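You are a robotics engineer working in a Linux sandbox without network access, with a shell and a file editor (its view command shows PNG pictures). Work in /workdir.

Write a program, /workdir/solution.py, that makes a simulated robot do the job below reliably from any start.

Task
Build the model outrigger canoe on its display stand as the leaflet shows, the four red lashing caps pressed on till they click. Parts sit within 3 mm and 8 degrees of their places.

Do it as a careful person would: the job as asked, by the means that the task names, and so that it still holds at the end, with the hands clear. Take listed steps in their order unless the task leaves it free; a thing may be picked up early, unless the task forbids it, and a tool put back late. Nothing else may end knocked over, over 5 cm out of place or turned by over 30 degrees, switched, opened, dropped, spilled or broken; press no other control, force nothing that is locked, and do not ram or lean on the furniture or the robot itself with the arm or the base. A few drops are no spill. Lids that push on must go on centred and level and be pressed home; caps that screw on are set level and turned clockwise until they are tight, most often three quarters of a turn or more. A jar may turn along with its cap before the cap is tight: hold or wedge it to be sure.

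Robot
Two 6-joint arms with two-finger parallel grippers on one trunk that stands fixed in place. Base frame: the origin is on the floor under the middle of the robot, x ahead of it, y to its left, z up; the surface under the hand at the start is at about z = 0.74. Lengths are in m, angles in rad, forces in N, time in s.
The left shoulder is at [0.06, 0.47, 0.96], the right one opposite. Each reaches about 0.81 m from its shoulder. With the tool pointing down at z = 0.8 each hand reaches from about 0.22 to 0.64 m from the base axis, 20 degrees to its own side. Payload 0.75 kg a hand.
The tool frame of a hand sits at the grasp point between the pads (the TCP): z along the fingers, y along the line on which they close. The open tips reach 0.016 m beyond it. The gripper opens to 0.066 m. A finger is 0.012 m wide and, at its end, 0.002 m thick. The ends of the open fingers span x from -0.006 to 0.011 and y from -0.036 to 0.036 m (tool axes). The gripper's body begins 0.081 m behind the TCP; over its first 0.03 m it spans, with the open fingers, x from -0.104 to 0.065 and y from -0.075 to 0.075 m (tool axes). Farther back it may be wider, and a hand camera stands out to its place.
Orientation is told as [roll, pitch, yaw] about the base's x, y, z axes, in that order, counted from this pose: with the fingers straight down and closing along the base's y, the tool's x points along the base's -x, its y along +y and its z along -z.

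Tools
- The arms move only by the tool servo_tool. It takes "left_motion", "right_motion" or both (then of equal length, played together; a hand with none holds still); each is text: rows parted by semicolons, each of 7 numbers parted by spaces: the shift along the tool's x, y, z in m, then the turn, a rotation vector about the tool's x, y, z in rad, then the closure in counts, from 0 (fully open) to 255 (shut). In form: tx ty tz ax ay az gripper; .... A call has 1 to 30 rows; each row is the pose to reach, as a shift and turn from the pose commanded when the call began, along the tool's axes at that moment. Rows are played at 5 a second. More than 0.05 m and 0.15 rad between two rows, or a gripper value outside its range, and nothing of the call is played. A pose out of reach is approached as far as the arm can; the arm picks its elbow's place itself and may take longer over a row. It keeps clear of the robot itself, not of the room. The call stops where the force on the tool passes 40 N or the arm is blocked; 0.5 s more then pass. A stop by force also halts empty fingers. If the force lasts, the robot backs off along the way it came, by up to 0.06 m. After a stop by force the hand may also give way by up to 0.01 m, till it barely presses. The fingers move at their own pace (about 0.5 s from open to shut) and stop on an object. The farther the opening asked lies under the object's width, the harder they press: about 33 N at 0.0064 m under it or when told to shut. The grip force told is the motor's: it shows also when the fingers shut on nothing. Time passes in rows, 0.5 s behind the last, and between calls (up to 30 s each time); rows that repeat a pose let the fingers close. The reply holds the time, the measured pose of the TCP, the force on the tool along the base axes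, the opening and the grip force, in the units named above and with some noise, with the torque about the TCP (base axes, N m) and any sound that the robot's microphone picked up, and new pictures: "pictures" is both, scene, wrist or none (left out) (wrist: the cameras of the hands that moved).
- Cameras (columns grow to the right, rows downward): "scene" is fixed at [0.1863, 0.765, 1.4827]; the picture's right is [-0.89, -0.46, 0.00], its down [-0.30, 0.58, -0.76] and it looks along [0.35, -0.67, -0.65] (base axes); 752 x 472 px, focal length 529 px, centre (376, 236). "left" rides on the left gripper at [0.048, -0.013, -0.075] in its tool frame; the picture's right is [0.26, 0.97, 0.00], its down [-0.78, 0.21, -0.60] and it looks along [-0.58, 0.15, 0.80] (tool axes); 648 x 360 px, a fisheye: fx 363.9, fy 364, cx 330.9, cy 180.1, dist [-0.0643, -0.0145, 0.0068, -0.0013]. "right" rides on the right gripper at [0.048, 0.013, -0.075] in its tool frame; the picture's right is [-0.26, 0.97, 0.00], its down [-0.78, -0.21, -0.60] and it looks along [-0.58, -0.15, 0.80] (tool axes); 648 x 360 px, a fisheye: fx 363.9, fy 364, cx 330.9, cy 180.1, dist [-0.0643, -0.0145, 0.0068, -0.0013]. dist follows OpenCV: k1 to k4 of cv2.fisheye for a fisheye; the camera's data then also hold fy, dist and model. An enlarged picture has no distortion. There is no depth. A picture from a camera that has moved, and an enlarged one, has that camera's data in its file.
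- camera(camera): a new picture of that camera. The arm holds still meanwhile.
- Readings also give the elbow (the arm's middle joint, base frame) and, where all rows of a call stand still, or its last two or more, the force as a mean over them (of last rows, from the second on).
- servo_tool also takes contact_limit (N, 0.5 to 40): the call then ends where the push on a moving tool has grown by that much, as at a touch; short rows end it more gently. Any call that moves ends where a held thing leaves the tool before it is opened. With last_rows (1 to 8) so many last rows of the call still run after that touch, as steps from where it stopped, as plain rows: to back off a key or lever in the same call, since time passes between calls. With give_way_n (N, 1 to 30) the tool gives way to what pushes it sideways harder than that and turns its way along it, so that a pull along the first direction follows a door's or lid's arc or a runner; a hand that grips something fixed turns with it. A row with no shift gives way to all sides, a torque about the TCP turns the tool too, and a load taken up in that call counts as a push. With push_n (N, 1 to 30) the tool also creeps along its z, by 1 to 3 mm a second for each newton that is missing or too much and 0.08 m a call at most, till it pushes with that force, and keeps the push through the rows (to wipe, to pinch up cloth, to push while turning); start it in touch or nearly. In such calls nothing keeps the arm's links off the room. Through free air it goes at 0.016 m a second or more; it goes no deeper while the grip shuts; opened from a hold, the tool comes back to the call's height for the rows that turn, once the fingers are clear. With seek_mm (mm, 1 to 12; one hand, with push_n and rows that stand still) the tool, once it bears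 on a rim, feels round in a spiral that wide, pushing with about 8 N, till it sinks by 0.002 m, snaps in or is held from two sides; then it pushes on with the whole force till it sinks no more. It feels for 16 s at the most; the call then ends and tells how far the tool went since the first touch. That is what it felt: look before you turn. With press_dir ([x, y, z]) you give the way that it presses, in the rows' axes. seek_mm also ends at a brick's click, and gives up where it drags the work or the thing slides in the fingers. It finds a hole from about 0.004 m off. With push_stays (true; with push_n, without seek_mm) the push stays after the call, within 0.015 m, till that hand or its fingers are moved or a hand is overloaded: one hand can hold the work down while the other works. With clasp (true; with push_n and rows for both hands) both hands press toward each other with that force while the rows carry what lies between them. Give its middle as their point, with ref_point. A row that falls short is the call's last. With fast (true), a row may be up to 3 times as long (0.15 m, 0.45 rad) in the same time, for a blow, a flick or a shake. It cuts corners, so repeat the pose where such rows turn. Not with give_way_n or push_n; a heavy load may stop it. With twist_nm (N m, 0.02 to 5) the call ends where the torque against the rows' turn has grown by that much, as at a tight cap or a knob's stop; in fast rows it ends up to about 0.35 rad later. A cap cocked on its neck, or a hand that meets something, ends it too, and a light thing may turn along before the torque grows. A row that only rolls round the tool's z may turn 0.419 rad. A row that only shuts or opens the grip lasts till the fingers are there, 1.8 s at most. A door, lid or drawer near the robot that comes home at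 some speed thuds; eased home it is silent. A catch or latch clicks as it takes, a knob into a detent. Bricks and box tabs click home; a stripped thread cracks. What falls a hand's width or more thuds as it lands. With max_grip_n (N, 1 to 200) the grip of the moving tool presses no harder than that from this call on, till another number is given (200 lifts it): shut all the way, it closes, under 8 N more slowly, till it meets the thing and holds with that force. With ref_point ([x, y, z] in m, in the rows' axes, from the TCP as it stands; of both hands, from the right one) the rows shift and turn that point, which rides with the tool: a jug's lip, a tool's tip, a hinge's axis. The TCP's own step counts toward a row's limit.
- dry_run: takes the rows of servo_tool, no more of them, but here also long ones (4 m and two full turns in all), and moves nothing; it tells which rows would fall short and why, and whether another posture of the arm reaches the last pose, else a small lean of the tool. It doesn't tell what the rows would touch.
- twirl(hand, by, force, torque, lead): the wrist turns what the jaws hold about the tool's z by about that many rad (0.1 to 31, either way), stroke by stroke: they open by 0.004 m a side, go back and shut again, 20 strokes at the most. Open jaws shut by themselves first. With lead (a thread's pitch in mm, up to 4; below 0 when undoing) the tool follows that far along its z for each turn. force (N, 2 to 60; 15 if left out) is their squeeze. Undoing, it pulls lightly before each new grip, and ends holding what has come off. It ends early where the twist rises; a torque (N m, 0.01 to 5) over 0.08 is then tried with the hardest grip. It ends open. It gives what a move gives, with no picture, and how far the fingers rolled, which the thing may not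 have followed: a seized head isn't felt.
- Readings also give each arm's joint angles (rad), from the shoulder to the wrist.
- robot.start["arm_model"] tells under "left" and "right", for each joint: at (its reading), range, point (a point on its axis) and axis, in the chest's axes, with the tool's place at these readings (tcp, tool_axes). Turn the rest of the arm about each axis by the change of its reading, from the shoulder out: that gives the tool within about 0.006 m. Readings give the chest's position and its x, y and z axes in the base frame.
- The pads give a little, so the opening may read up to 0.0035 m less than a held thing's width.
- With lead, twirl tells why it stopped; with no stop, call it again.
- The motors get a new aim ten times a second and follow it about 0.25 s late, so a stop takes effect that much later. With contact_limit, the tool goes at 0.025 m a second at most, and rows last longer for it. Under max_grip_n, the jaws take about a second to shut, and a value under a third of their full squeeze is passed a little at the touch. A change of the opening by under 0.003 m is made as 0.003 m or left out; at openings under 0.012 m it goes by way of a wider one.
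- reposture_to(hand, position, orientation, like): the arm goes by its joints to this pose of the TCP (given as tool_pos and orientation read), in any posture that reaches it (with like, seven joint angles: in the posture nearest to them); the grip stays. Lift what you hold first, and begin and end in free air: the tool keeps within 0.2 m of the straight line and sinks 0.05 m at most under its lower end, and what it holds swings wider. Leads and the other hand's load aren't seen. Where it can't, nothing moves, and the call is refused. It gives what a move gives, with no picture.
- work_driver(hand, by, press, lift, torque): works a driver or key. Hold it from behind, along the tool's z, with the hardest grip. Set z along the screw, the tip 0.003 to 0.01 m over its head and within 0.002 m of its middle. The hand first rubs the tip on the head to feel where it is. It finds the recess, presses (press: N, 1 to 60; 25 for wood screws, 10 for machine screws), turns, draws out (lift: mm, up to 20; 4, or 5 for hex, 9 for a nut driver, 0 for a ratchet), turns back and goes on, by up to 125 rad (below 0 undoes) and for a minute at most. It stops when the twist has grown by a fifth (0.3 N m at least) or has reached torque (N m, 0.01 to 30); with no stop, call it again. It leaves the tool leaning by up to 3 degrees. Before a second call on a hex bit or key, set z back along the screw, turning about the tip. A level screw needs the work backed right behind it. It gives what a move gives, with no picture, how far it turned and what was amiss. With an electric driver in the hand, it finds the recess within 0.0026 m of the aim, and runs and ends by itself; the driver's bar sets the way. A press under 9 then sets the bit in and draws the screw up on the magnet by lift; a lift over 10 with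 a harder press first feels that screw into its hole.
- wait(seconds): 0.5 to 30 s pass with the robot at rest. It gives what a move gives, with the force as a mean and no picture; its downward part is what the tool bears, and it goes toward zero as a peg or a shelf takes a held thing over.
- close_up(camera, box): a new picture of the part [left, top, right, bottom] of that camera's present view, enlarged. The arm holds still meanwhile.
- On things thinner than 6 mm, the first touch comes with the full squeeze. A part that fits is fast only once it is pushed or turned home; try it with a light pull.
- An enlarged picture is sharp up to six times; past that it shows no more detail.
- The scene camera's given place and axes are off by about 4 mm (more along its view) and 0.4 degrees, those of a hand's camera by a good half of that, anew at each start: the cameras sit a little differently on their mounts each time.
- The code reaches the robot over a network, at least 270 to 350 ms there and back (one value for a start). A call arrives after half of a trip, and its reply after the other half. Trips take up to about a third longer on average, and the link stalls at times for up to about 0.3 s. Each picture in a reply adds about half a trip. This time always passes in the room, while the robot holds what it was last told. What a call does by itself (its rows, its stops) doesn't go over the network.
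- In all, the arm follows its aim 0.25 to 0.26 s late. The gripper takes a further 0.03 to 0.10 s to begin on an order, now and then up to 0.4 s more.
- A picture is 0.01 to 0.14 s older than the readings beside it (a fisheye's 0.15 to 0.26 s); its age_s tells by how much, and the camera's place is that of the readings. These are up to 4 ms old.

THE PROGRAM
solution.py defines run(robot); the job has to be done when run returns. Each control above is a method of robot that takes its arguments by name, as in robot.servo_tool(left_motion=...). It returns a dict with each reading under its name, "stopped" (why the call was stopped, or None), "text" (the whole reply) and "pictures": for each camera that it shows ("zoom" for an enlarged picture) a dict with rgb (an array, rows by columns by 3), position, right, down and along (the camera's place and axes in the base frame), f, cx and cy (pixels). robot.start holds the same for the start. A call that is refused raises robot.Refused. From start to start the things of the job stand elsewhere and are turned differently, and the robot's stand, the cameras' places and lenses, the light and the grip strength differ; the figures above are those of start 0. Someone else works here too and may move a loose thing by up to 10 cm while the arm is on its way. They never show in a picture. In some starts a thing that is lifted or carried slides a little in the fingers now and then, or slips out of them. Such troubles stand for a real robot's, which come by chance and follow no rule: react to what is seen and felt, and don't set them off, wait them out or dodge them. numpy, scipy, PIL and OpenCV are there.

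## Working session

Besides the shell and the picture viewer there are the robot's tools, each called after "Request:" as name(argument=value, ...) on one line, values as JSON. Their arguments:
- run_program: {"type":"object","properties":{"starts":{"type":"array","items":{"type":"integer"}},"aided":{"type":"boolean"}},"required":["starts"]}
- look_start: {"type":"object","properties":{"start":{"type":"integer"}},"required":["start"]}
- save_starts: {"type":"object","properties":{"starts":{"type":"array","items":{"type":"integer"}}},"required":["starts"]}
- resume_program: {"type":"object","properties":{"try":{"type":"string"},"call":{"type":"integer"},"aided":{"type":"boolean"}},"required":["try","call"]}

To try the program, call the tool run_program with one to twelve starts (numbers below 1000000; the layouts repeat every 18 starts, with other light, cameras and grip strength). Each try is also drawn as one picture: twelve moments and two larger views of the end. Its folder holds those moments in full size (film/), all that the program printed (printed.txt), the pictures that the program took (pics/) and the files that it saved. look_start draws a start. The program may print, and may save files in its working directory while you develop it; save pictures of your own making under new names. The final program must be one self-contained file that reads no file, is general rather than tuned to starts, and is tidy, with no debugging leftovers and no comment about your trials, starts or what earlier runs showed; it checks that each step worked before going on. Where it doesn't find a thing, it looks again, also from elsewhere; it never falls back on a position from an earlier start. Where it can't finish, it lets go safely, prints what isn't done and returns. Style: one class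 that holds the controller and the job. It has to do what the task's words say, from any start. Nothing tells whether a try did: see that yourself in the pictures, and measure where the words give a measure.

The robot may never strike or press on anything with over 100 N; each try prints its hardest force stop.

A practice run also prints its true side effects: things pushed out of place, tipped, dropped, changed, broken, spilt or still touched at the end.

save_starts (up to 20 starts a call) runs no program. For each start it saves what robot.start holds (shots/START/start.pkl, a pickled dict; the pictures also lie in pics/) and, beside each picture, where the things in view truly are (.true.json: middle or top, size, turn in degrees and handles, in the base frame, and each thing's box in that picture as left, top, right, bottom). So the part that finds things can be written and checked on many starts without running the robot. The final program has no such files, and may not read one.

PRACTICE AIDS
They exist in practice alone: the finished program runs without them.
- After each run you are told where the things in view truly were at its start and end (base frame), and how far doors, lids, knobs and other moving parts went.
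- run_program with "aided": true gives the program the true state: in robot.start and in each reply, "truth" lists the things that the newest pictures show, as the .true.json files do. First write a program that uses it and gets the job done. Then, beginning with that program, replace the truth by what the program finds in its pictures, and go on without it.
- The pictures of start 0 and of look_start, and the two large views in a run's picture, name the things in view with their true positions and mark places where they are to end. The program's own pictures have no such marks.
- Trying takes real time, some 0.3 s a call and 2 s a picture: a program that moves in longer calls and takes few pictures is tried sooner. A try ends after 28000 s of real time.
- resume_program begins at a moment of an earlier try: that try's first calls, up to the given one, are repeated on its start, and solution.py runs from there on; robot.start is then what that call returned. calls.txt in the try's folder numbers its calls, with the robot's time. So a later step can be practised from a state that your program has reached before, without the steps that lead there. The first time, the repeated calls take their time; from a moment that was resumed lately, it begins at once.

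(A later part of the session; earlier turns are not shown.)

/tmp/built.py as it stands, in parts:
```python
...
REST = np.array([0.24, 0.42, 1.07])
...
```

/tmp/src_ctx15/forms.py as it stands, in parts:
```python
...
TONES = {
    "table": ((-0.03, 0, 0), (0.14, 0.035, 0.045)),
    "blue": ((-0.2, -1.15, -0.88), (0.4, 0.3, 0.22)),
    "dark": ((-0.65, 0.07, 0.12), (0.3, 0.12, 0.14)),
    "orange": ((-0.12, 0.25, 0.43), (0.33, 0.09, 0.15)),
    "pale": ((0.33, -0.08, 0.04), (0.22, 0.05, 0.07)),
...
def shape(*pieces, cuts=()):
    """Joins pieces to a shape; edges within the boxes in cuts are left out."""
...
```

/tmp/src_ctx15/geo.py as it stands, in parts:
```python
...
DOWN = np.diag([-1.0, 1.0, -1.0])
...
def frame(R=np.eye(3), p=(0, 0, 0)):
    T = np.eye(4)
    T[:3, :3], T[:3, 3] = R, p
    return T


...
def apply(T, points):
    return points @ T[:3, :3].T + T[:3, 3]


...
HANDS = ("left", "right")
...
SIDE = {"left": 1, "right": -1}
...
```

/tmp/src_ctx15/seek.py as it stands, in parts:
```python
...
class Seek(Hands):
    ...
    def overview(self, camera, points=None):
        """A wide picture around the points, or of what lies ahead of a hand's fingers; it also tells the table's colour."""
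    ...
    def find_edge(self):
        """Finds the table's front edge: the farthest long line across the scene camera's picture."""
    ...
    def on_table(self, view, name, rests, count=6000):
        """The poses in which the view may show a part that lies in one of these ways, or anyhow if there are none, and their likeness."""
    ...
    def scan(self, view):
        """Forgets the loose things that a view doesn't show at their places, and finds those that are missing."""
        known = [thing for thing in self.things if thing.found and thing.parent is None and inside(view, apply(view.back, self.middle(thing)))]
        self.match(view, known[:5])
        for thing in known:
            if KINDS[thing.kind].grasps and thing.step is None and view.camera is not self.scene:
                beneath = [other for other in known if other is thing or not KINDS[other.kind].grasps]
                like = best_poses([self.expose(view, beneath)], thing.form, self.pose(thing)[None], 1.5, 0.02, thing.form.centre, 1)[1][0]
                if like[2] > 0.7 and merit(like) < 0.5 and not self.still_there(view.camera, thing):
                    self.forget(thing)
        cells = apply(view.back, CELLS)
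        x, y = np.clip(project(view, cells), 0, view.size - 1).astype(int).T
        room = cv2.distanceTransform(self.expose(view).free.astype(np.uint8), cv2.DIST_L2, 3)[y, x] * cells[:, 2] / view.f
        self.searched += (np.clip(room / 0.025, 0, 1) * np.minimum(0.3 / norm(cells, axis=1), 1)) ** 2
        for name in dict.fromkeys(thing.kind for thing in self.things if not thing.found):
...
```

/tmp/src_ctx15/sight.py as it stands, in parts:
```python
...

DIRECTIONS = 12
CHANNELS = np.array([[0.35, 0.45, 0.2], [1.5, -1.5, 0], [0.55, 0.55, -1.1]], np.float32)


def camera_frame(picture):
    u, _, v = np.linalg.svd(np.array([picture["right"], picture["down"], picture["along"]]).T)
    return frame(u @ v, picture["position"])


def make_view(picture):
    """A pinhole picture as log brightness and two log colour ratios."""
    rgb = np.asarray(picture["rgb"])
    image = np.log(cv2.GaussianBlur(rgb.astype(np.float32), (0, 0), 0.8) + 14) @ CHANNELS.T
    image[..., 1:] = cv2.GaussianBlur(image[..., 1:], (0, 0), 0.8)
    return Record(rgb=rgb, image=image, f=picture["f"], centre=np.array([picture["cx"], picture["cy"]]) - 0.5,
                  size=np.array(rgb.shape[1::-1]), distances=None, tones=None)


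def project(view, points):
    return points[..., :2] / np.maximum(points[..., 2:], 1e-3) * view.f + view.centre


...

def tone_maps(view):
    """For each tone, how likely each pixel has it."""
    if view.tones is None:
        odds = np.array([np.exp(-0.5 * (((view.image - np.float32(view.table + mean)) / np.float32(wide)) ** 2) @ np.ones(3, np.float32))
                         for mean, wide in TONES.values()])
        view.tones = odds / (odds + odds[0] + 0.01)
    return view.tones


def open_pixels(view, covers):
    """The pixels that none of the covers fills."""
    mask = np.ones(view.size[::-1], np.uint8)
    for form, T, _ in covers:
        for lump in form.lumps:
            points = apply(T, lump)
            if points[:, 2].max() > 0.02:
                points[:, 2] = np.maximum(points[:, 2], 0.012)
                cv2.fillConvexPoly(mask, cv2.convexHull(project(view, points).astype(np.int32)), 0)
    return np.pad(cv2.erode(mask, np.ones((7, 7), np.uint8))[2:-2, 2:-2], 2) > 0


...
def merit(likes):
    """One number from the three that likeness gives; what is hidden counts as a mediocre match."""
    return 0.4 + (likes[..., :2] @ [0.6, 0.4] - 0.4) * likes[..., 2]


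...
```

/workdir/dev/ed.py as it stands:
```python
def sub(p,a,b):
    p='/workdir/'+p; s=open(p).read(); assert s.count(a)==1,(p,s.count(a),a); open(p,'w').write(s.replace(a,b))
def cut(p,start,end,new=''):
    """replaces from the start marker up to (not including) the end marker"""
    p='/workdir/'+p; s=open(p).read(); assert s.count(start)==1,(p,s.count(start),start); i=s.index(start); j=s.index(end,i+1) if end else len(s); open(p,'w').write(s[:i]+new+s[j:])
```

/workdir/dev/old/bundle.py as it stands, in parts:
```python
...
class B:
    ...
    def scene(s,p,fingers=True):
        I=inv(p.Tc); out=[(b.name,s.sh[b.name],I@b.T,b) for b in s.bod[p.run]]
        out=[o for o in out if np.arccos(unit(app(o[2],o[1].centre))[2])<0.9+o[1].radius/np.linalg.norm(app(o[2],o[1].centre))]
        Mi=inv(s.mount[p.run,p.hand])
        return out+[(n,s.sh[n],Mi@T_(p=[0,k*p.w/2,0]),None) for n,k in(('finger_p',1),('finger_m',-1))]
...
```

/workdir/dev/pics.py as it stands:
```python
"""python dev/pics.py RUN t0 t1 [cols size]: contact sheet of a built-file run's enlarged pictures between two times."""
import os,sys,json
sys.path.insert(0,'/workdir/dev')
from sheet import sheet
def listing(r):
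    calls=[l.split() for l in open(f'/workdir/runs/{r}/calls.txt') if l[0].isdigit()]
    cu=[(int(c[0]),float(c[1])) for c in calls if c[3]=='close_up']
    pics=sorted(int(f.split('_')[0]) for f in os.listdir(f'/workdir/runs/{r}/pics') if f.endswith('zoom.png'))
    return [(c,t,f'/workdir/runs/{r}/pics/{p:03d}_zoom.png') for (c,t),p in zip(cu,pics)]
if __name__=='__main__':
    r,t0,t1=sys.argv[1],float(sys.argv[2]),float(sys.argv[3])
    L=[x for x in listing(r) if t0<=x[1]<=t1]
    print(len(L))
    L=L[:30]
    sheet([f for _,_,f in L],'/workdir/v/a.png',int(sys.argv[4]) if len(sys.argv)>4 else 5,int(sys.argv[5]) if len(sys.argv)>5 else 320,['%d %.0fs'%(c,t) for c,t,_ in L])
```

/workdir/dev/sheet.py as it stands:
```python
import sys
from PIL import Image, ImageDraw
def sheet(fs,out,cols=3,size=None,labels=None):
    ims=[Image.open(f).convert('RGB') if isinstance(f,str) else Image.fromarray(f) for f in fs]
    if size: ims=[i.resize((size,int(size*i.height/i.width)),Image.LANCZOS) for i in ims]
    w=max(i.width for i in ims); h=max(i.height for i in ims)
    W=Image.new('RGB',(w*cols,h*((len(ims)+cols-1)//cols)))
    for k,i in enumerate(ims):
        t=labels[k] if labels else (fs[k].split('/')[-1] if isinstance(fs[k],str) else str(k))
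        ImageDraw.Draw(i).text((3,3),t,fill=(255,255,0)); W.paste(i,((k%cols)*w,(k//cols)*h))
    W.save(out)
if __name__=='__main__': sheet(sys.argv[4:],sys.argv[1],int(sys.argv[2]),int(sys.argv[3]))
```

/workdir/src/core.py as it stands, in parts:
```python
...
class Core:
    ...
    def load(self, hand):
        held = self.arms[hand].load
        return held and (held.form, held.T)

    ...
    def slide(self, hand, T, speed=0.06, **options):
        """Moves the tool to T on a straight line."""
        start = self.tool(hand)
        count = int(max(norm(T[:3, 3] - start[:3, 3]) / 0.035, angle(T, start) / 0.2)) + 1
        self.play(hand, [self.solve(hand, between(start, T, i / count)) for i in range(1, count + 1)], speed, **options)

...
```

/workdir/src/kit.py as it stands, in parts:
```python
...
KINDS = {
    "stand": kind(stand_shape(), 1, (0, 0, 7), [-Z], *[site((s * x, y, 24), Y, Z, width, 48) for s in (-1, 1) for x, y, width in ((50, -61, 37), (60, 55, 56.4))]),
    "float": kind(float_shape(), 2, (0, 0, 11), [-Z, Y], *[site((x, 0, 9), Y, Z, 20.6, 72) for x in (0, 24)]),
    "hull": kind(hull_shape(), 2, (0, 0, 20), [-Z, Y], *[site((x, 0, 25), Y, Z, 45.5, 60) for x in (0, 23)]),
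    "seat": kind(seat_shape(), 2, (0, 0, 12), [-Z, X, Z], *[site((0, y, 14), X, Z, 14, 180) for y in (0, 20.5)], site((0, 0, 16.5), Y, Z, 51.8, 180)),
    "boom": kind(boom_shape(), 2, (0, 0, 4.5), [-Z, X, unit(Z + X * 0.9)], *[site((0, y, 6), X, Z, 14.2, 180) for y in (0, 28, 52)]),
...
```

```bash
cd /workdir; grep -n "held thing left" runs/0[34]*_*/log.txt | cut -c1-120; grep -h "edge" runs/04[16]_*/log.txt | cut -c1-60; cat dev/exp6.py
```

```text
runs/037_start20/log.txt:204:   !! 253 servo_tool {'stopped in row 5 (left hand)': 'the held thing left the tool; the co
runs/037_start20/log.txt:205:[253 569s] SETBACK the left hand was stopped: stopped in row 5 (left hand): the held thing 
runs/037_start28/log.txt:113:   !! 130 servo_tool {'stopped in row 6 (left hand)': 'the held thing left the tool; the co
runs/037_start28/log.txt:114:[130 220s] SETBACK the left hand was stopped: stopped in row 6 (left hand): the held thing 
runs/038_start39/log.txt:81:   !! 90 servo_tool {'stopped in row 5 (left hand)': 'the held thing left the tool; the comm
runs/038_start39/log.txt:82:[90 153s] SETBACK the left hand was stopped: stopped in row 5 (left hand): the held thing le
runs/039_start21/log.txt:405:   !! 816 servo_tool {'stopped in row 5 (left hand)': 'the held thing left the tool; the co
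runs/039_start21/log.txt:406:[816 1460s] SETBACK the left hand was stopped: stopped in row 5 (left hand): the held thing
runs/039_start27/log.txt:485:   !! 1038 servo_tool {'stopped in row 6 (right hand)': 'the held thing left the tool; the 
runs/039_start27/log.txt:486:[1038 1880s] SETBACK the right hand was stopped: stopped in row 6 (right hand): the held th
runs/041_start60/log.txt:312:   !! 608 servo_tool {'stopped in row 6 (right hand)': 'the held thing left the tool; the c
runs/041_start60/log.txt:313:[608 1057s] SETBACK Setback('the right hand was stopped: stopped in row 6 (right hand): the
runs/041_start60/log.txt:484:   !! 1030 servo_tool {'heard': 'thud', 'stopped in row 5 (right hand)': 'the held thing le
runs/041_start60/log.txt:485:[1030 1754s] SETBACK Setback('the right hand was stopped: stopped in row 5 (right hand): th
runs/046_start62/log.txt:66:   !! 87 servo_tool {'stopped in row 1 (right hand)': 'the held thing left the tool; the com
runs/046_start62/log.txt:67:[87 148s] SETBACK Setback('the right hand was stopped: stopped in row 1 (right hand): the he
[7 13s] edge 0.29600000000000015 [(0.29, 0.73), (0.292, 0.72
[7 12s] edge 0.3580000000000002 [(0.348, 0.44), (0.35, 0.6),
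[7 14s] edge 0.23400000000000007 [(0.228, 0.67), (0.23, 0.76
[8 18s] edge 0.31600000000000017 [(0.316, 0.76), (0.318, 0.4
[9 24s] edge 0.21 [(0.18, 0.74), (0.182, 0.71), (0.202, 0.41
[7 12s] edge 0.3560000000000002 [(0.346, 0.56), (0.348, 0.68
[7 14s] edge 0.2560000000000001 [(0.192, 0.46), (0.248, 0.57
[8 18s] edge 0.2520000000000001 [(0.168, 0.77), (0.17, 0.71)
[7 14s] edge 0.30400000000000016 [(0.178, 0.47), (0.18, 0.46
[7 13s] edge 0.29800000000000015 [(0.172, 0.56), (0.174, 0.4
[7 14s] edge 0.2520000000000001 [(0.244, 0.48), (0.246, 0.47
[7 12s] edge 0.29400000000000015 [(0.172, 0.49), (0.288, 0.4
[7 13s] edge 0.24200000000000008 [(0.238, 0.75), (0.24, 0.7)
[7 12s] edge 0.2600000000000001 [(0.18, 0.68), (0.182, 0.52)
[7 15s] edge 0.2640000000000001 [(0.254, 0.56), (0.256, 0.7)
[9 26s] edge 0.2600000000000001 [(0.26, 0.65), (0.262, 0.49)
from devkit import *
from job import *
import traceback
class Exp(Dev,Job):
    def note(b,*a): b.say(*a)
    def overview(b,*a):
        v=super().overview(*a); cv2.imwrite('o/w%04d.jpg'%b.robot.n,bright(v.rgb)[...,::-1],[1,88]); return v
    def survey(b):
        super().survey(); pickle.dump([(t.kind,b.pose(t),t.found) for t in b.things],open('layout.pkl','wb')); b.say('MISSING',[t.kind for t in b.things if not t.found])
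def run(robot):
    if robot.start['t']<1: b=Exp(Tap(robot)); b.begin(); go=b.build
    else: b=resume(Exp,robot,*open('/workdir/dev/resume.txt').read().split()); go=b.carry_on
    try: go()
    except Exception as e: b.say(traceback.format_exc()); print('FAILED',repr(e))
    try: b.finish()
    except Exception as e: b.say(traceback.format_exc())
```

```bash
cd /workdir; sed -n 1,225p src/core.py
```

```text
from kit import *

# The shares of an outline that a picture has to bear out.
POOR, FAIR, GOOD = 0.38, 0.5, 0.62
# Near its force limit the robot may drop both arms' aims between two calls.
OVERLOAD = 34
WORK_AREA = np.array([[0.21, -0.66], [0.76, 0.66]])
# The series of the tangent, which makes the fisheye's formula fit a pinhole camera.
PINHOLE = (1 / 3, 2 / 15, 17 / 315, 62 / 2835)
CELLS = np.array([(x, y, TABLE + 0.008) for x in np.arange(0.27, 0.73, 0.025) for y in np.arange(-0.575, 0.58, 0.025)])


class Setback(Exception):
    """A step did not go as planned."""


class Core:
    def __init__(self, robot):
        self.robot, self.reading = robot, robot.start
        self.covariance, self.things, self.arms, self.nodes = np.zeros((0, 0)), [], {}, []
        self.random, self.steps, self.clicks, self.drags = np.random.default_rng(0), leaflet(), 0, 0
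        for hand in HANDS:
            arm = self.arms[hand] = Record(
                hand=hand, base=self.node(None, frame(p=SHOULDER[hand]), spread([5, 5, 2], 0.006)),
                offset=np.zeros(6), offset_at=self.reserve(np.diag([0.02, 0.012, 0.015, 0.05, 0.04, 0.03]) ** 2),
                wobble=np.zeros(6), wobble_at=self.reserve(np.diag(WOBBLE) ** 2),
                aim=None, closure=0, lag=LAG.copy(), seen_from=self.joints(hand), load=None, grasp=None, held_at=0)
            mount = inverse(self.read_tool(hand)) @ camera_frame(robot.start["pictures"][hand])
            arm.camera = self.camera(hand, arm, mount, spread([1.8, 1.8, 2.8], 0.004))
        self.scene = self.camera("scene", None, camera_frame(robot.start["pictures"]["scene"]), spread([4, 4, 6], 0.007))
        for name in KIT:
            self.add(name)
        self.searched, self.area, self.leaflet = np.zeros(len(CELLS)), WORK_AREA.copy(), np.zeros((0, 3))

    def call(self, control, **arguments):
        """Works one of the robot's controls, and counts the caps that are heard to click on or pop off meanwhile."""
        try:
            reply = getattr(self.robot, control)(**arguments)
        except self.robot.Refused as refusal:
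            raise Setback("%s was refused: %s" % (control, refusal))
        sounds = str(reply.get("heard"))
        self.clicks += sounds.count("snap") - sounds.count("pop")
        return reply

    # -------------------------------------------------------------- where things are
    # One Kalman filter holds the errors of the arms and cameras and the pose of every thing.

    def reserve(self, covariance):
        first = len(self.covariance)
        self.covariance = np.pad(self.covariance, (0, 6))
        self.covariance[first:, first:] = covariance
        return slice(first, first + 6)

    def node(self, parent, T, covariance, **fields):
        self.nodes.append(Record(parent=parent, T=T, at=self.reserve(covariance), **fields))
        return self.nodes[-1]

    def camera(self, name, parent, T, covariance):
        picture = self.robot.start["pictures"][name]
        return self.node(parent, T, covariance, name=name, colours=[], table=None, size=np.array(np.shape(picture["rgb"])[1::-1]),
                         focal=np.array([picture["f"], picture.get("fy") or picture["f"]]), centre=np.array([picture["cx"], picture["cy"]]),
                         dist=picture["dist"] if picture.get("model") == "fisheye" else PINHOLE)

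    def add(self, name):
        self.things.append(self.node(None, np.eye(4), np.zeros((6, 6)), kind=name, form=KINDS[name].form,
                                     found=False, fallen=False, propped=False, blocked=False, lingers=False, glimpse=None, seen_at=None, sought=0, step=None))
        return self.things[-1]

    def the(self, name):
        return next(thing for thing in self.things if thing.kind == name)

    def read_tool(self, hand):
        R = Rotation.from_euler("xyz", self.reading[hand + "_orientation"]).as_matrix() @ DOWN
        return frame(R, self.reading[hand + "_tool_pos"])

    def joints(self, hand):
        return joints_for(hand, self.read_tool(hand))

    def frames(self, hand, q):
        """Where the joints and the tool truly are when the joints read q."""
        arm = self.arms[hand]
        return arm.base.T @ frame(p=-SHOULDER[hand]) @ links(hand, q + arm.offset + arm.wobble)

    def solve(self, hand, T):
        """What the joints read when the tool truly is at T."""
        arm = self.arms[hand]
        return joints_for(hand, shifted(inverse(arm.base.T) @ T, SHOULDER[hand])) - arm.offset - arm.wobble

    def tool(self, hand):
        return self.frames(hand, self.joints(hand))[-1]

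    def opening(self, hand):
        return self.reading[hand + "_grip_width"]

    def pose(self, node):
        """The pose in the base frame of an arm's tool, a camera or a thing."""
        if node is None:
            return np.eye(4)
        return self.tool(node.hand) if hasattr(node, "hand") else self.pose(node.parent) @ node.T

    def middle(self, thing):
        return apply(self.pose(thing), thing.form.centre)

    def sensitivity(self, node):
        """The node's twist, in its own frame, per change of the filter's state."""
        J = np.zeros((6, len(self.covariance)))
        if hasattr(node, "hand"):
            J[:, node.offset_at] = J[:, node.wobble_at] = jacobian(node.hand, self.joints(node.hand) + node.offset)
            J[:, node.base.at] = adjoint(inverse(self.pose(node)) @ node.base.T)
        elif node is not None:
            J = adjoint(inverse(node.T)) @ self.sensitivity(node.parent)
            if node.at:
                J[:, node.at] += np.eye(6)
        return J

    def nudge(self, change):
        for arm in self.arms.values():
            arm.offset, arm.wobble = arm.offset + change[arm.offset_at], arm.wobble + change[arm.wobble_at]
        for node in self.nodes:
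            node.T = node.T @ twist(change[node.at])

    def remember(self):
        keys = "T", "parent", "found", "offset", "wobble"
        return [(node, {key: vars(node)[key] for key in keys if key in vars(node)}) for node in (*self.nodes, *self.arms.values())], self.covariance.copy()

    def restore(self, memory):
        for node, values in memory[0]:
            vars(node).update(values)
        self.covariance = memory[1].copy()

    def loosen(self, thing, shift, turn, about=None):
        """Adds doubt about a thing's pose: in mm and rad along the base axes, or the axes of the frame about."""
        A = adjoint(inverse(self.pose(thing)) @ (frame(p=self.middle(thing)) if about is None else about))
        self.covariance[thing.at, thing.at] += A @ spread(shift, turn) @ A.T

    def put(self, thing, parent, T):
        """Sets a thing's pose on its parent, forgetting what was known of it."""
        thing.parent, thing.T, thing.found = parent, T, True
        self.covariance[thing.at] = self.covariance[:, thing.at] = 0

    def attach(self, thing, parent):
        """Lets a thing ride on another parent from now on."""
        T = inverse(self.pose(parent)) @ self.pose(thing)
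        F = np.eye(len(self.covariance))
        F[thing.at] = self.sensitivity(thing) - adjoint(inverse(T)) @ self.sensitivity(parent)
        thing.parent, thing.T, self.covariance = parent, T, F @ self.covariance @ F.T

    def assume(self, thing, W, shift, turn, host=None, about=None):
        """Takes it that a thing is at W, within these mm and rad along the base axes, or the axes of the frame about."""
        T, about = self.pose(thing), frame(p=self.middle(thing)) if about is None else about
        back = inverse(about)
        J = adjoint(back @ T) @ self.sensitivity(thing) - adjoint(back @ self.pose(host)) @ self.sensitivity(host)
        miss, K = untwist(back @ W @ inverse(T) @ about), self.covariance @ J.T
        weights = np.linalg.inv(J @ K + spread(shift, turn))
        self.nudge(K @ weights @ miss)
        self.covariance = self.covariance - K @ weights @ K.T

    def age(self, arm):
        """The part of the joints' errors that depends on the posture changes as the arm moves."""
        q = self.joints(arm.hand)
        keep, arm.seen_from = math.exp(-0.01 - norm(q - arm.seen_from) / 1.5), q
        arm.wobble = arm.wobble * keep
        self.covariance[arm.wobble_at] *= keep
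        self.covariance[:, arm.wobble_at] *= keep
        self.covariance[arm.wobble_at, arm.wobble_at] += np.diag(WOBBLE) ** 2 * (1 - keep**2)

    # -------------------------------------------------------------- seeing

    @staticmethod
    def pixels(camera, points):
        """Where a camera's plain picture shows these points of its own frame."""
        off = np.minimum(np.arccos(unit(points)[:, 2]), 1.1)
        return unit(points[:, :2]) * (off * np.polyval([*camera.dist[::-1], 1], off**2))[:, None] * camera.focal + camera.centre

    def photograph(self, camera, points, margin=0.008):
        """An enlarged picture around these points."""
        for arm in self.arms.values():
            self.age(arm)
        local = apply(inverse(self.pose(camera)), np.atleast_2d(points))
        pixels = self.pixels(camera, local)
        middle = np.clip((pixels.min(0) + pixels.max(0)) / 2, 12, camera.size - 12)
        half = np.clip(np.abs(pixels - middle).max() + margin * camera.focal.max() / norm(local, axis=1).min(), 36, 250)
        middle[0] = np.clip(middle[0], half, camera.size[0] - half)
        halves = np.minimum(half, np.minimum(middle, camera.size - middle))
        reply = self.call("close_up", camera=camera.name, box=[int(round(x)) for x in (*(middle - halves), *(middle + halves))])
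        view = make_view(reply["pictures"]["zoom"])
        view.camera, view.table = camera, camera.table
        return view

    def fingers(self, arm):
        """The two fingers, as things that ride on the arm."""
        return [Record(kind=None, form=form, parent=arm, T=frame(p=Y * side * self.opening(arm.hand) / 2), at=None) for side, form in FINGERS.items()]

    def bodies(self, eye):
        """All that can stand in the way of a camera: the thing, its shape, its pose and a margin."""
        found = [(thing, thing.form, self.pose(thing), 0.0) for thing in self.things if thing.found and getattr(thing.parent, "found", True)]
        for hand, arm in self.arms.items():
            frames = self.frames(hand, self.joints(hand))
            found += [("finger", finger.form, frames[-1] @ finger.T, 0.8 * MM) for finger in self.fingers(arm)]
            if eye is not arm.camera:
                found += [("arm", BODY[hand], frames[-1], 0.0), *[("arm", form, frames[i], 0.0) for i, form in LIMBS.items()]]
        return found

    def covers(self, view):
        """The bodies in the view, with their poses in the camera's frame."""
        back = inverse(self.pose(view.camera))
        corner = math.atan(norm(np.maximum(np.abs(view.centre), np.abs(view.size - view.centre))) / view.f)
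        found = [(thing, form, back @ T, grow) for thing, form, T, grow in self.bodies(view.camera)]
        return [item for item, p in zip(found, [apply(T, form.centre) for _, form, T, _ in found])
                if norm(p) < item[1].radius or math.acos(p[2] / norm(p)) < corner + math.asin(item[1].radius / norm(p))]

    def expose(self, view, ignored=()):
        """Readies a view for a search: its free pixels are those that no known body but the ignored ones fills."""
        view.back = inverse(self.pose(view.camera))
        view.free = open_pixels(view, [(form, T, grow) for thing, form, T, grow in self.covers(view) if not any(thing is t for t in ignored)])
        return view

    def outlines(self, view, things, count=300):
        back, covers = inverse(self.pose(view.camera)), self.covers(view)
        lines = []
        for thing in things:
            T = back @ self.pose(thing)
            way = unit(apply(T, thing.form.centre))
            near = [(form, W, grow) for _, form, W, grow in covers if not (form is thing.form and np.allclose(W, T))
                    and norm(np.cross(apply(W, form.centre), way)) < form.radius + 1.5 * thing.form.radius]
```

```bash
cd /workdir; cat runs/049_start69/printed.txt | cut -c1-100 | uniq -c | head -20; cat runs/049_start69/pics/008_zoom.json; echo; cat runs/049_start69/pics/000_scene.json; echo; cat runs/049_start69/pics/000_left.json; head -30 runs/049_start69/calls.txt | tr '\n' ';'
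```

```text
      1 At 852 s: found no seat
      1 At 1161 s: found no seat
      1 At 1443 s: found no seat
      5 At 1443 s: the seat is gone
      1 At 2042 s: the tiki does not sit right
      1 At 2074 s: the tiki is fast in its joints
      1 At 2306 s: the prow has been drawn nearer
      8 At 2958 s: the seat is gone
      8 At 3005 s: the seat is gone
      1 Not done: seat
{"position": [0.0649, 0.7031, 2.0389], "right": [-0.9057, -0.424, 0.0], "down": [-0.3516, 0.7511, -0.5587], "along": [0.2369, -0.506, -0.8294], "f": 921.2, "cx": 347.3, "cy": 105.6, "age_s": 0.016}
{"position": [0.0649, 0.7031, 2.0389], "right": [-0.9057, -0.424, 0.0], "down": [-0.3516, 0.7511, -0.5587], "along": [0.2369, -0.506, -0.8294], "f": 593.3, "cx": 376.0, "cy": 236.0, "age_s": 0.014}
{"position": [0.2377, 0.0414, 1.1463], "right": [-0.2547, 0.9669, 0.0114], "down": [0.7786, 0.1981, 0.5955], "along": [0.5736, 0.1605, -0.8032], "f": 363.9, "cx": 330.9, "cy": 180.1, "fy": 364.0, "dist": [-0.0643, -0.0145, 0.0068, -0.0013], "model": "fisheye", "age_s": 0.202}1 0.9 s reposture_to;2 2.6 s servo_tool;3 3.6 s reposture_to;4 4.6 s servo_tool;5 11.2 s servo_tool;6 13.9 s servo_tool;7 14.2 s close_up;8 18.9 s servo_tool;9 19.2 s close_up;10 20.4 s close_up;11 21.5 s close_up;12 22.5 s close_up;13 25.1 s close_up;14 28.2 s servo_tool;15 28.5 s close_up;16 29.5 s close_up;17 30.3 s close_up;18 31.1 s close_up;19 31.8 s close_up;20 32.6 s close_up;21 33.3 s close_up;22 37.8 s servo_tool;23 38.1 s close_up;24 39.0 s close_up;25 39.6 s close_up;26 40.8 s close_up;27 44.4 s servo_tool;28 44.7 s close_up;29 45.5 s close_up;30 46.2 s close_up;
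```

```bash
cd /workdir/dev; export OMP_NUM_THREADS=1 OPENBLAS_NUM_THREADS=1; cat > t25.py <<'E'
"""replay find_edge on a built-file run's first picture"""
from mock import *
from job import *
import json
run=sys.argv[1]; P='/workdir/runs/%s/pics/'%run
def pic(n):
    d=json.load(open(P+n+'.json')); d['rgb']=np.array(Image.open(P+n+'.png').convert('RGB')); return d
class R(Mock):
    def close_up(s,camera,box): print(box); return dict(pictures=dict(zoom=pic(s.next)))
class J(Job):
    def note(b,*a): print(*a)
m=R(int(run.split('start')[1])); m.start=dict(m.start,pictures={c:pic('000_'+c) for c in('scene','left','right')})
b=J(m)
for h in HANDS: b.slide(h,frame(DOWN,REST*[1,SIDE[h],1]))
m.next='008_zoom'; b.find_edge()
E
python t25.py 049_start69; cd ..; python dev/pics.py 049_start69 560 700 6 300
```

```text
[203, 168, 586, 472]
edge 0.2540000000000001 [(0.248, 0.74), (0.25, 0.77), (0.252, 0.78), (0.254, 0.56), (0.256, 0.47), (0.38, 0.45)]
53
```

View /workdir/v/a.png

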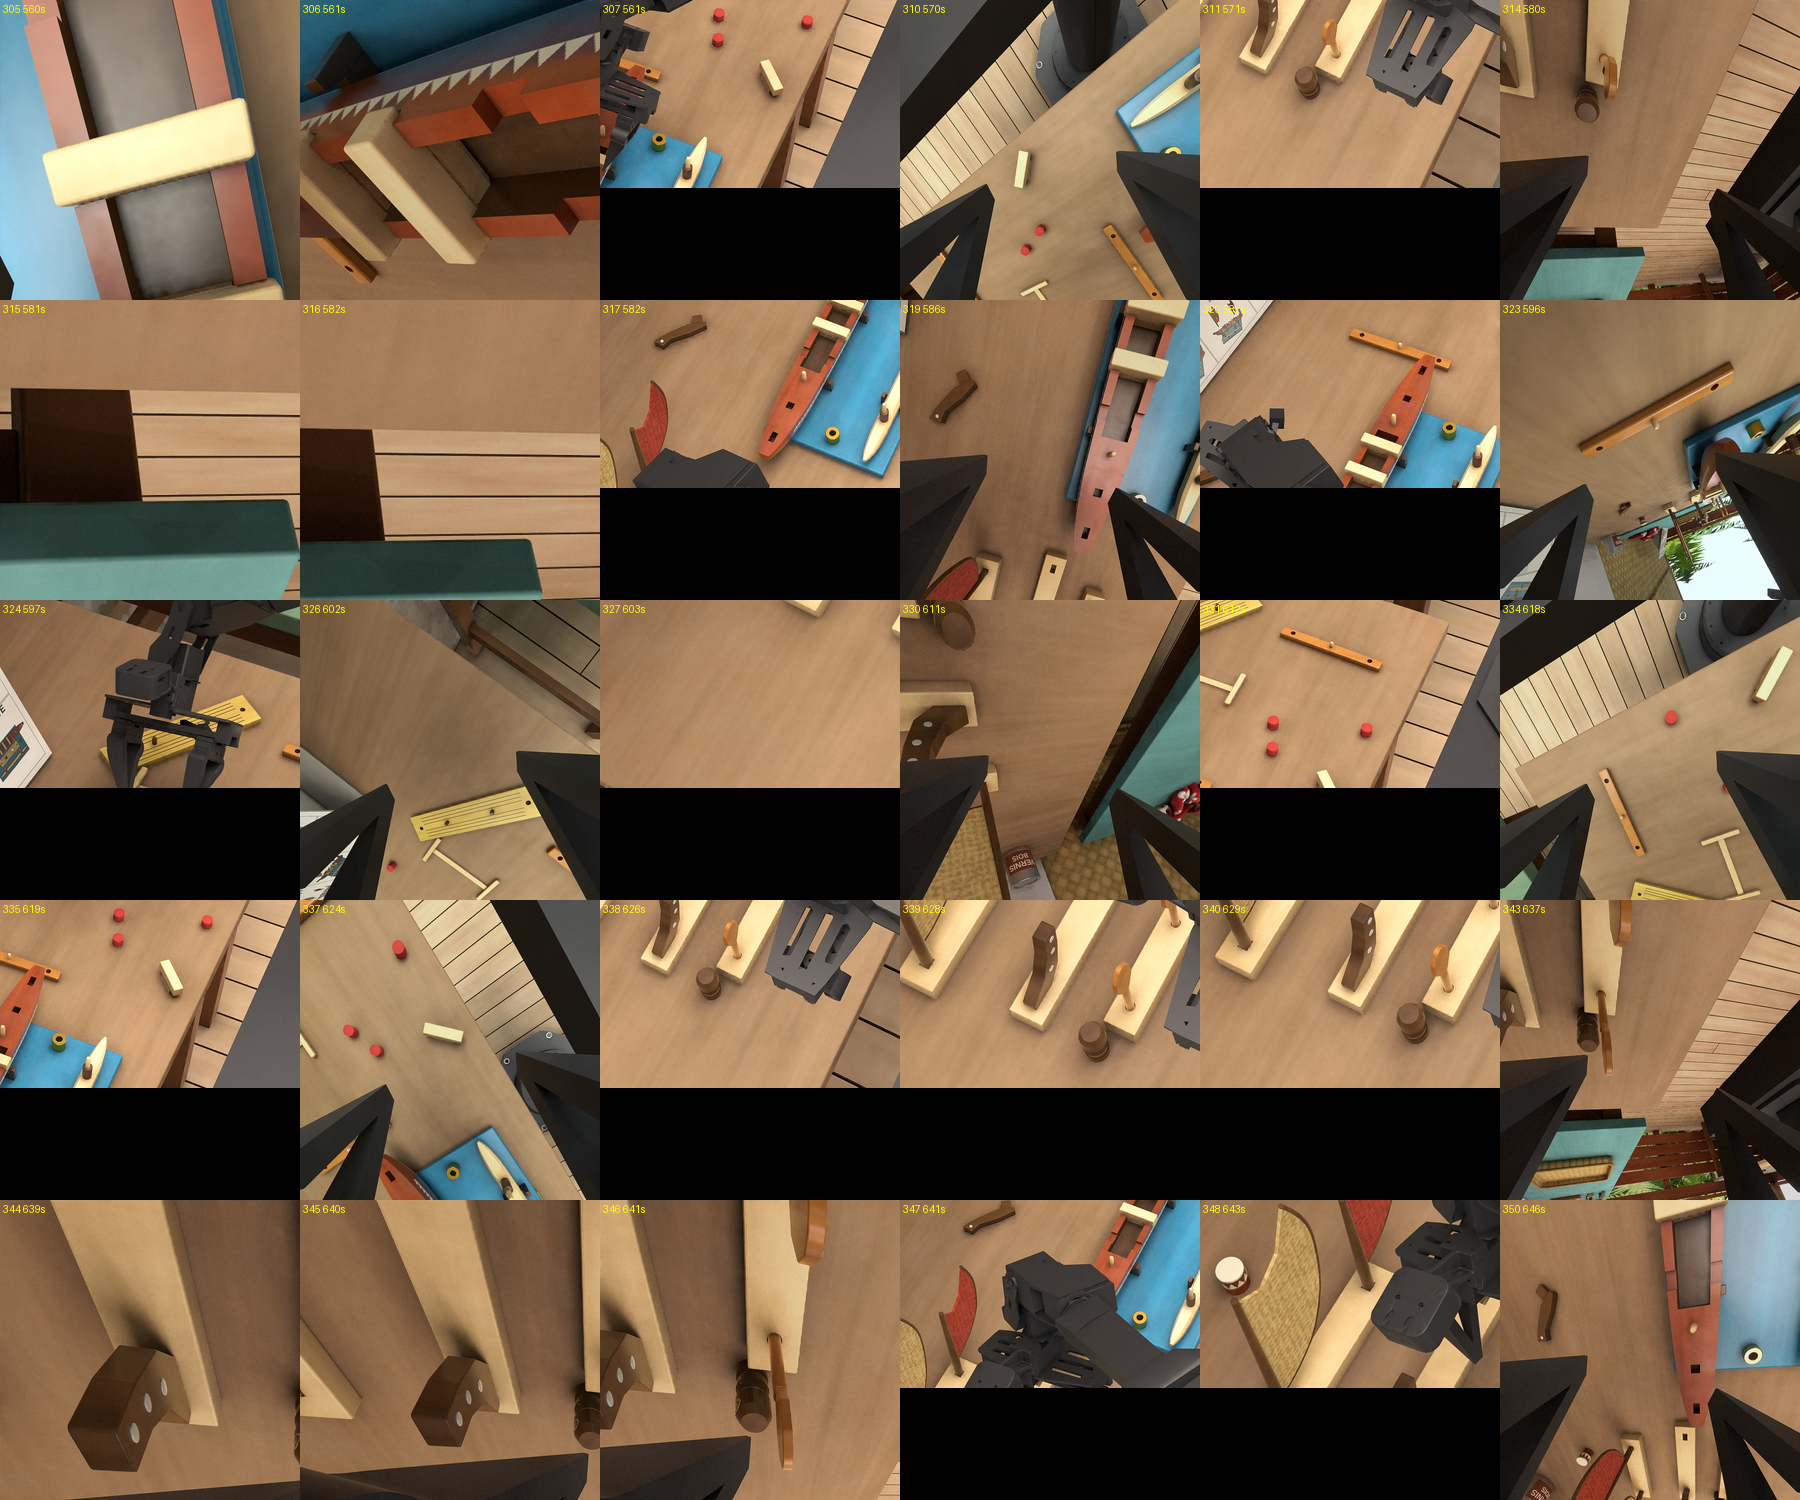

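```bash
cd /workdir/dev; export OMP_NUM_THREADS=1 OPENBLAS_NUM_THREADS=1; grep -n "TONES" -A16 ../src/forms.py | head -40; cat > t26.py <<'E'
"""replay on_table on a built-file run's pictures: RUN kind call,call"""
from mock import *
from job import *
from pics import listing
import json
run=sys.argv[1]; P='/workdir/runs/%s/pics/'%run
def pic(f):
    d=json.load(open(f[:-4]+'.json')); d['rgb']=np.array(Image.open(f).convert('RGB')); return d
class R(Mock):
    def close_up(s,camera,box): return dict(pictures=dict(zoom=s.next))
class J(Job):
    def note(b,*a): print(*a)
m=R(int(run.split('start')[1])); m.start=dict(m.start,pictures={c:pic(P+'000_%s.png'%c) for c in('scene','left','right')})
b=J(m)
for h in HANDS: b.slide(h,frame(DOWN,[0.1,0.9*SIDE[h],1.07]))
L={c:f for c,t,f in listing(run)}; ims=[]
for c in map(int,sys.argv[3].split(',')):
    m.next=pic(L[c]); b.scene.T=camera_frame(m.next); b.scene.colours=[]
    v=b.overview(b.scene,np.array([[0.4,0,0.74]])); print(c,v.table.round(2),m.next['position'])
    r=b.on_table(v,sys.argv[2],KINDS[sys.argv[2]].rests[:1])
    for T,l in r[:3]: print('  ',T[:3,3].round(3),l.round(2),merit(l).round(2))
    t=KINDS[sys.argv[2]].form.tone; ims+=[v.rgb,np.dstack([(tone_maps(v)[t]*255).astype(np.uint8)]*3)]
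    p=project(v,apply(v.back,np.array([0.309,-0.272,0.76]))).astype(int); print('  at seat',(v.image[p[1],p[0]]-v.table).round(2),v.rgb[p[1],p[0]])
from sheet import sheet
sheet(ims,'/workdir/v/a.png',4,450)
E
python t26.py 049_start69 seat 307,310,335,337
```

```text
7:TONES = {
8-    "table": ((-0.03, 0, 0), (0.14, 0.035, 0.045)),
9-    "blue": ((-0.2, -1.15, -0.88), (0.4, 0.3, 0.22)),
10-    "dark": ((-0.65, 0.07, 0.12), (0.3, 0.12, 0.14)),
11-    "orange": ((-0.12, 0.25, 0.43), (0.33, 0.09, 0.15)),
12-    "pale": ((0.33, -0.08, 0.04), (0.22, 0.05, 0.07)),
13-    "red": ((-0.3, 0.92, 0.22), (0.27, 0.19, 0.11)),
14-    "rust": ((-0.35, 0.45, 0.18), (0.4, 0.15, 0.16)),
15-    "white": ((0.6, -0.25, -0.24), (0.25, 0.08, 0.1)),
16-    "yellow": ((0.13, -0.07, 0.35), (0.22, 0.06, 0.09)),
17-    "beige": ((0.15, -0.09, 0.14), (0.22, 0.05, 0.07)),
18-}
19-
20-
21-def loft(rings, tone=None, lumps=None):
22-    """A piece through rings of corners: its edges (two ends, two face normals) and its convex lumps."""
23-    V = np.array(rings, float) * MM
--
104:    tones = np.array([list(TONES).index(piece.tone or "table") for piece in pieces for _ in piece.lumps])
105-    planes, skin = np.tile([0, 0, 0, -1.0], (len(lumps), FACES, 1)), []
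106-    for i, lump in enumerate(lumps):
107-        hull = ConvexHull(lump)
108-        faces = largest_faces(hull)
109-        planes[i, :len(faces)] = faces
110-        for corners, plane in zip(lump[hull.simplices], hull.equations):
111-            n = int(norm(corners - np.roll(corners, 1, 0), axis=1).max() / (4 * MM)) + 1
112-            u, v = np.triu_indices(n + 1)
113-            points = np.c_[u, v - u, n - v] / n @ corners
114-            skin.append(np.c_[points, np.tile([*plane[:3], i], (len(points), 1))])
115-    skin = np.concatenate(skin)
116-    skin = skin[np.unique((skin[:, :3] / (4 * MM)).round(), axis=0, return_index=True)[1]]
117-    centres = np.array([(lump.min(0) + lump.max(0)) / 2 for lump in lumps])
118-    corners = np.concatenate(lumps)
119-    centre, hull = (corners.min(0) + corners.max(0)) / 2, ConvexHull(corners)
120-    bounds = np.r_[np.c_[np.eye(3), -corners.max(0)], np.c_[-np.eye(3), corners.min(0)]]
307 [5.06 0.35 0.44] [0.0649, 0.7031, 2.0389]
   [ 0.228 -0.325  0.747] [0.65 0.65 1.  ] 0.65
   [ 0.228 -0.332  0.74 ] [0.66 0.63 1.  ] 0.65
   [ 0.193 -0.273  0.74 ] [0.59 0.73 1.  ] 0.64
  at seat [-0.33  0.08  0.12] [133  97  62]
310 [4.98 0.26 0.38] [0.337, -0.1842, 1.0404]
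   [ 0.228 -0.475  0.748] [0.61 0.81 0.95] 0.67
   [ 0.225 -0.484  0.739] [0.61 0.8  0.95] 0.67
   [ 0.223 -0.488  0.735] [0.62 0.74 0.98] 0.67
  at seat [-0.22  0.04  0.02] [127 101  74]
335 [5.1  0.35 0.45] [0.0649, 0.7031, 2.0389]
   [ 0.228 -0.332  0.74 ] [0.65 0.61 1.  ] 0.63
   [ 0.219 -0.274  0.739] [0.65 0.6  1.  ] 0.63
   [ 0.218 -0.267  0.747] [0.63 0.61 1.  ] 0.62
  at seat [-0.25  0.06  0.12] [149 110  70]
337 [5.03 0.26 0.4 ] [0.2997, -0.2121, 1.0325]
   [ 0.228 -0.312  0.734] [0.64 0.6  1.  ] 0.63
   [ 0.226 -0.361  0.733] [0.62 0.64 1.  ] 0.63
   [ 0.333 -0.091  0.748] [0.49 0.83 1.  ] 0.62
  at seat [-0.04  0.01  0.01] [161 132  97]
```

View /workdir/v/a.png

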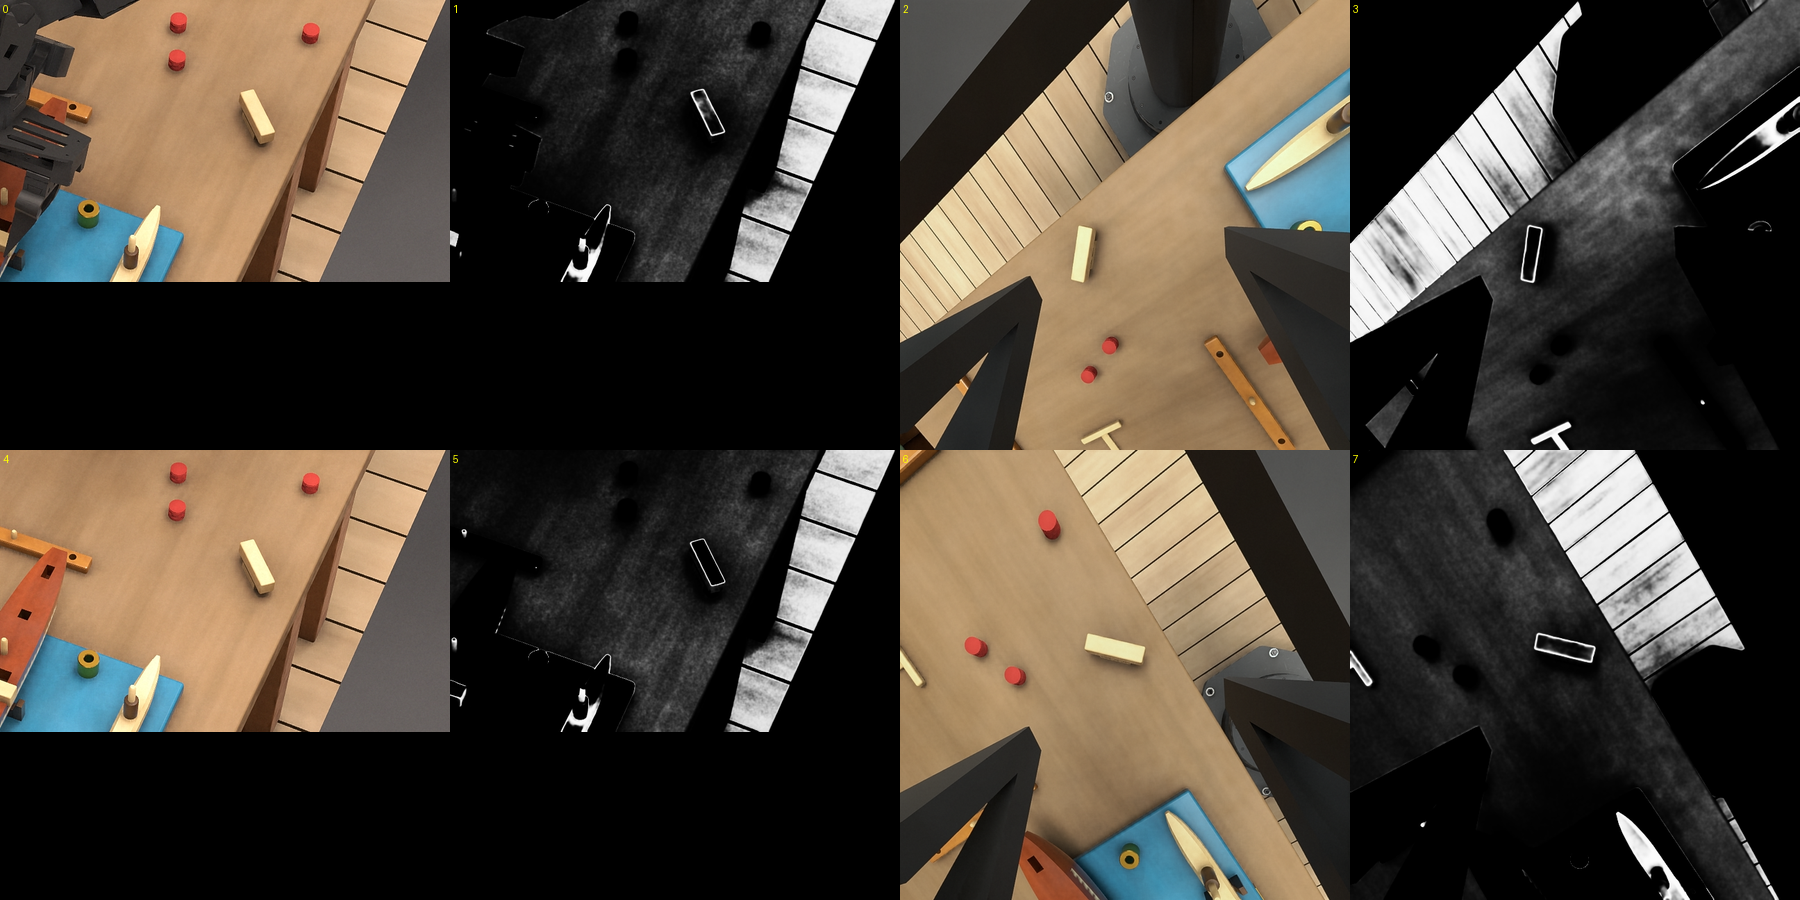

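```bash
cd /workdir/dev; export OMP_NUM_THREADS=1 OPENBLAS_NUM_THREADS=1; cat > t27.py <<'E'
from mock import *
from job import *
from pics import listing
L={c:f for c,t,f in listing('049_start69')}
for c,pts in ((307,[(256,110),(150,120),(150,225)]),(310,[(183,255),(250,250),(370,170),(205,430)]),(335,[(256,110),(150,120),(150,225)]),(337,[(215,195),(180,260),(340,400)])):
    rgb=np.array(Image.open(L[c]).convert('RGB')); v=make_view(dict(rgb=rgb,f=1,cx=0,cy=0)); s=rgb.shape[1]/450
    vals=[(rgb[int(y*s)-1:int(y*s)+2,int(x*s)-1:int(x*s)+2].mean((0,1)).round(),v.image[int(y*s),int(x*s)]) for x,y in pts]
    print(c,rgb.shape,[(a,(b-vals[1][1]).round(2)) for a,b in vals])
E
python t27.py; grep -n "pale\|white\|beige" ../src/shapes.py | cut -c1-150
```

```text
307 (472, 752, 3) [(array([254., 233., 174.]), array([ 0.45, -0.24, -0.11], dtype=float32)), (array([177., 136.,  98.]), array([0., 0., 0.], dtype=float32)), (array([254., 252., 198.]), array([ 0.5 , -0.35, -0.2 ], dtype=float32))]
310 (648, 648, 3) [(array([240., 241., 188.]), array([ 0.37, -0.27, -0.15], dtype=float32)), (array([185., 152., 112.]), array([0., 0., 0.], dtype=float32)), (array([240., 248., 202.]), array([ 0.4 , -0.31, -0.2 ], dtype=float32)), (array([239., 224., 165.]), array([ 0.31, -0.17, -0.05], dtype=float32))]
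335 (472, 752, 3) [(array([254., 252., 197.]), array([ 0.41, -0.35, -0.19], dtype=float32)), (array([195., 150., 109.]), array([0., 0., 0.], dtype=float32)), (array([253., 254., 215.]), array([ 0.43, -0.36, -0.28], dtype=float32))]
337 (648, 648, 3) [(array([237., 233., 180.]), array([ 0.44, -0.23, -0.13], dtype=float32)), (array([167., 138., 102.]), array([0., 0., 0.], dtype=float32)), (array([153., 127.,  95.]), array([-0.08, -0.  , -0.02], dtype=float32))]
23:    pieces += [peg(x, 3.0, deck, 59, "pale") for x in (-85, 85)]
32:    pieces = [boat(stations, [(0.72, 0), (0.95, 0.19), (1, 0.74), (0.71, 1)], deck, "pale")]
34:        pieces += [lathe(x, 0, [(post, deck), (post, top)], "dark"), peg(x, 3.0, top, 59, "pale")]
40:    return shape(box(-half, half, -length, length, step, top, "pale"), box(-half, half, -key, key, 0, step, "pale"))
45:    return shape(box(-half, half, -length, length, 0, edge, "orange"), peg(0, 2.8, top, 19, "pale"), *[mark(circle(0, y, top, hole)) for y in (-58,
71:    return shape(lathe(0, 0, [(12.2, 0), (9.8, 6.2), (11.8, 11.6), (radius, band)], "rust"), lathe(0, 0, [(radius, band), (radius, top)], "white"))
108:    return sail_shape(229.9, [(2, 224.4), (25.0, 206.1), (48.8, 219.3)], spar, "beige")
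117:    return shape(box(-length, length, -half, half, 0, top, "pale"), *[mark(np.add(hole, [x, 0, top])) for x in (-apart, apart)])
136:    return shape(box(-half, half, -length, length, 0, top, "pale"), *[box(-cross, cross, y - half, y + half, 0, top, "pale") for y in (-length, le
```

```bash
cd /workdir; export OMP_NUM_THREADS=1 OPENBLAS_NUM_THREADS=1; export PYTHONPATH=$PYTHONPATH:/workdir/dev; python - <<'E'
from ed import *
cut('src/sight.py','def tone_maps(view):','def open_pixels','''def tone_odds(view, mean, wide):
    """How well each pixel fits a tone; red, or red and green, that is glaring may stand for any higher value."""
    off = (view.image - np.float32(view.table + mean)) / np.float32(wide)
    squares = off**2 @ np.ones(3, np.float32)
    for count in (1, 2):
        at, ways = np.nonzero(view.rgb[..., :count].min(2) > GLARE), CHANNELS[:, :count].T / wide
        more = -off[at] @ np.linalg.pinv(ways)
        squares[at] = np.where((more > 0).all(1), ((off[at] + more @ ways) ** 2).sum(1), squares[at])
    return np.exp(-0.5 * squares)


def tone_maps(view):
    """For each tone, how likely each pixel has it."""
    if view.tones is None:
        odds = np.array([tone_odds(view, mean, np.multiply(wide, 1 if name == "table" else view.latitude)) for name, (mean, wide) in TONES.items()])
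        view.tones = odds / (odds + odds[0] + 0.01)
    return view.tones


''')
sub('src/sight.py','distances=None, tones=None)','distances=None, tones=None, latitude=1)')
sub('src/sight.py','DIRECTIONS = 12\n','DIRECTIONS = 12\nGLARE = 215\n')
sub('src/seek.py','''        """Forgets the loose things that a view doesn't show at their places, and finds those that are missing."""
''','''        """Forgets the loose things that a view doesn't show at their places, and finds those that are missing.

        The longer one of these has been sought, the less its colour is insisted on.
        """
        view.latitude = 1 + 0.5 * max([thing.sought for thing in self.things if not thing.found and thing.sought < 3], default=0)
''')
E
cat dev/ed.py; cd dev; sed -i 's/b=J(m)/b=J(m); b.area[0,0]=0.254/' t26.py; time python t26.py 049_start69 seat 307,310,335,337
```

```text
def sub(p,a,b):
    p='/workdir/'+p; s=open(p).read(); assert s.count(a)==1,(p,s.count(a),a); open(p,'w').write(s.replace(a,b))
def cut(p,start,end,new=''):
    """replaces from the start marker up to (not including) the end marker"""
    p='/workdir/'+p; s=open(p).read(); assert s.count(start)==1,(p,s.count(start),start); i=s.index(start); j=s.index(end,i+1) if end else len(s); open(p,'w').write(s[:i]+new+s[j:])
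307 [5.05 0.34 0.44] [0.0649, 0.7031, 2.0389]
   [ 0.296 -0.272  0.74 ] [0.74 0.59 1.  ] 0.68
   [ 0.296 -0.271  0.741] [0.62 0.71 1.  ] 0.66
   [ 0.296 -0.264  0.749] [0.69 0.58 1.  ] 0.65
  at seat [-0.33  0.08  0.13] [133  97  62]
310 [4.97 0.26 0.39] [0.337, -0.1842, 1.0404]
   [ 0.285 -0.27   0.74 ] [0.87 0.92 1.  ] 0.89
   [ 0.285 -0.27   0.74 ] [0.85 0.92 1.  ] 0.88
   [ 0.282 -0.271  0.728] [0.69 0.93 1.  ] 0.79
  at seat [-0.2   0.04  0.01] [127 101  74]
335 [5.09 0.35 0.45] [0.0649, 0.7031, 2.0389]
   [ 0.296 -0.272  0.741] [0.77 0.65 1.  ] 0.72
   [ 0.298 -0.279  0.732] [0.73 0.59 1.  ] 0.68
   [ 0.296 -0.272  0.74 ] [0.64 0.71 1.  ] 0.67
  at seat [-0.25  0.06  0.12] [149 110  70]
337 [5.   0.26 0.4 ] [0.2997, -0.2121, 1.0325]
   [ 0.281 -0.277  0.732] [0.81 0.96 1.  ] 0.87
   [ 0.282 -0.275  0.74 ] [0.81 0.95 1.  ] 0.86
   [ 0.282 -0.275  0.739] [0.74 0.96 1.  ] 0.83
  at seat [-0.01  0.01  0.  ] [161 132  97]
real	0m4.966s
user	0m4.704s
sys	0m0.222s
```

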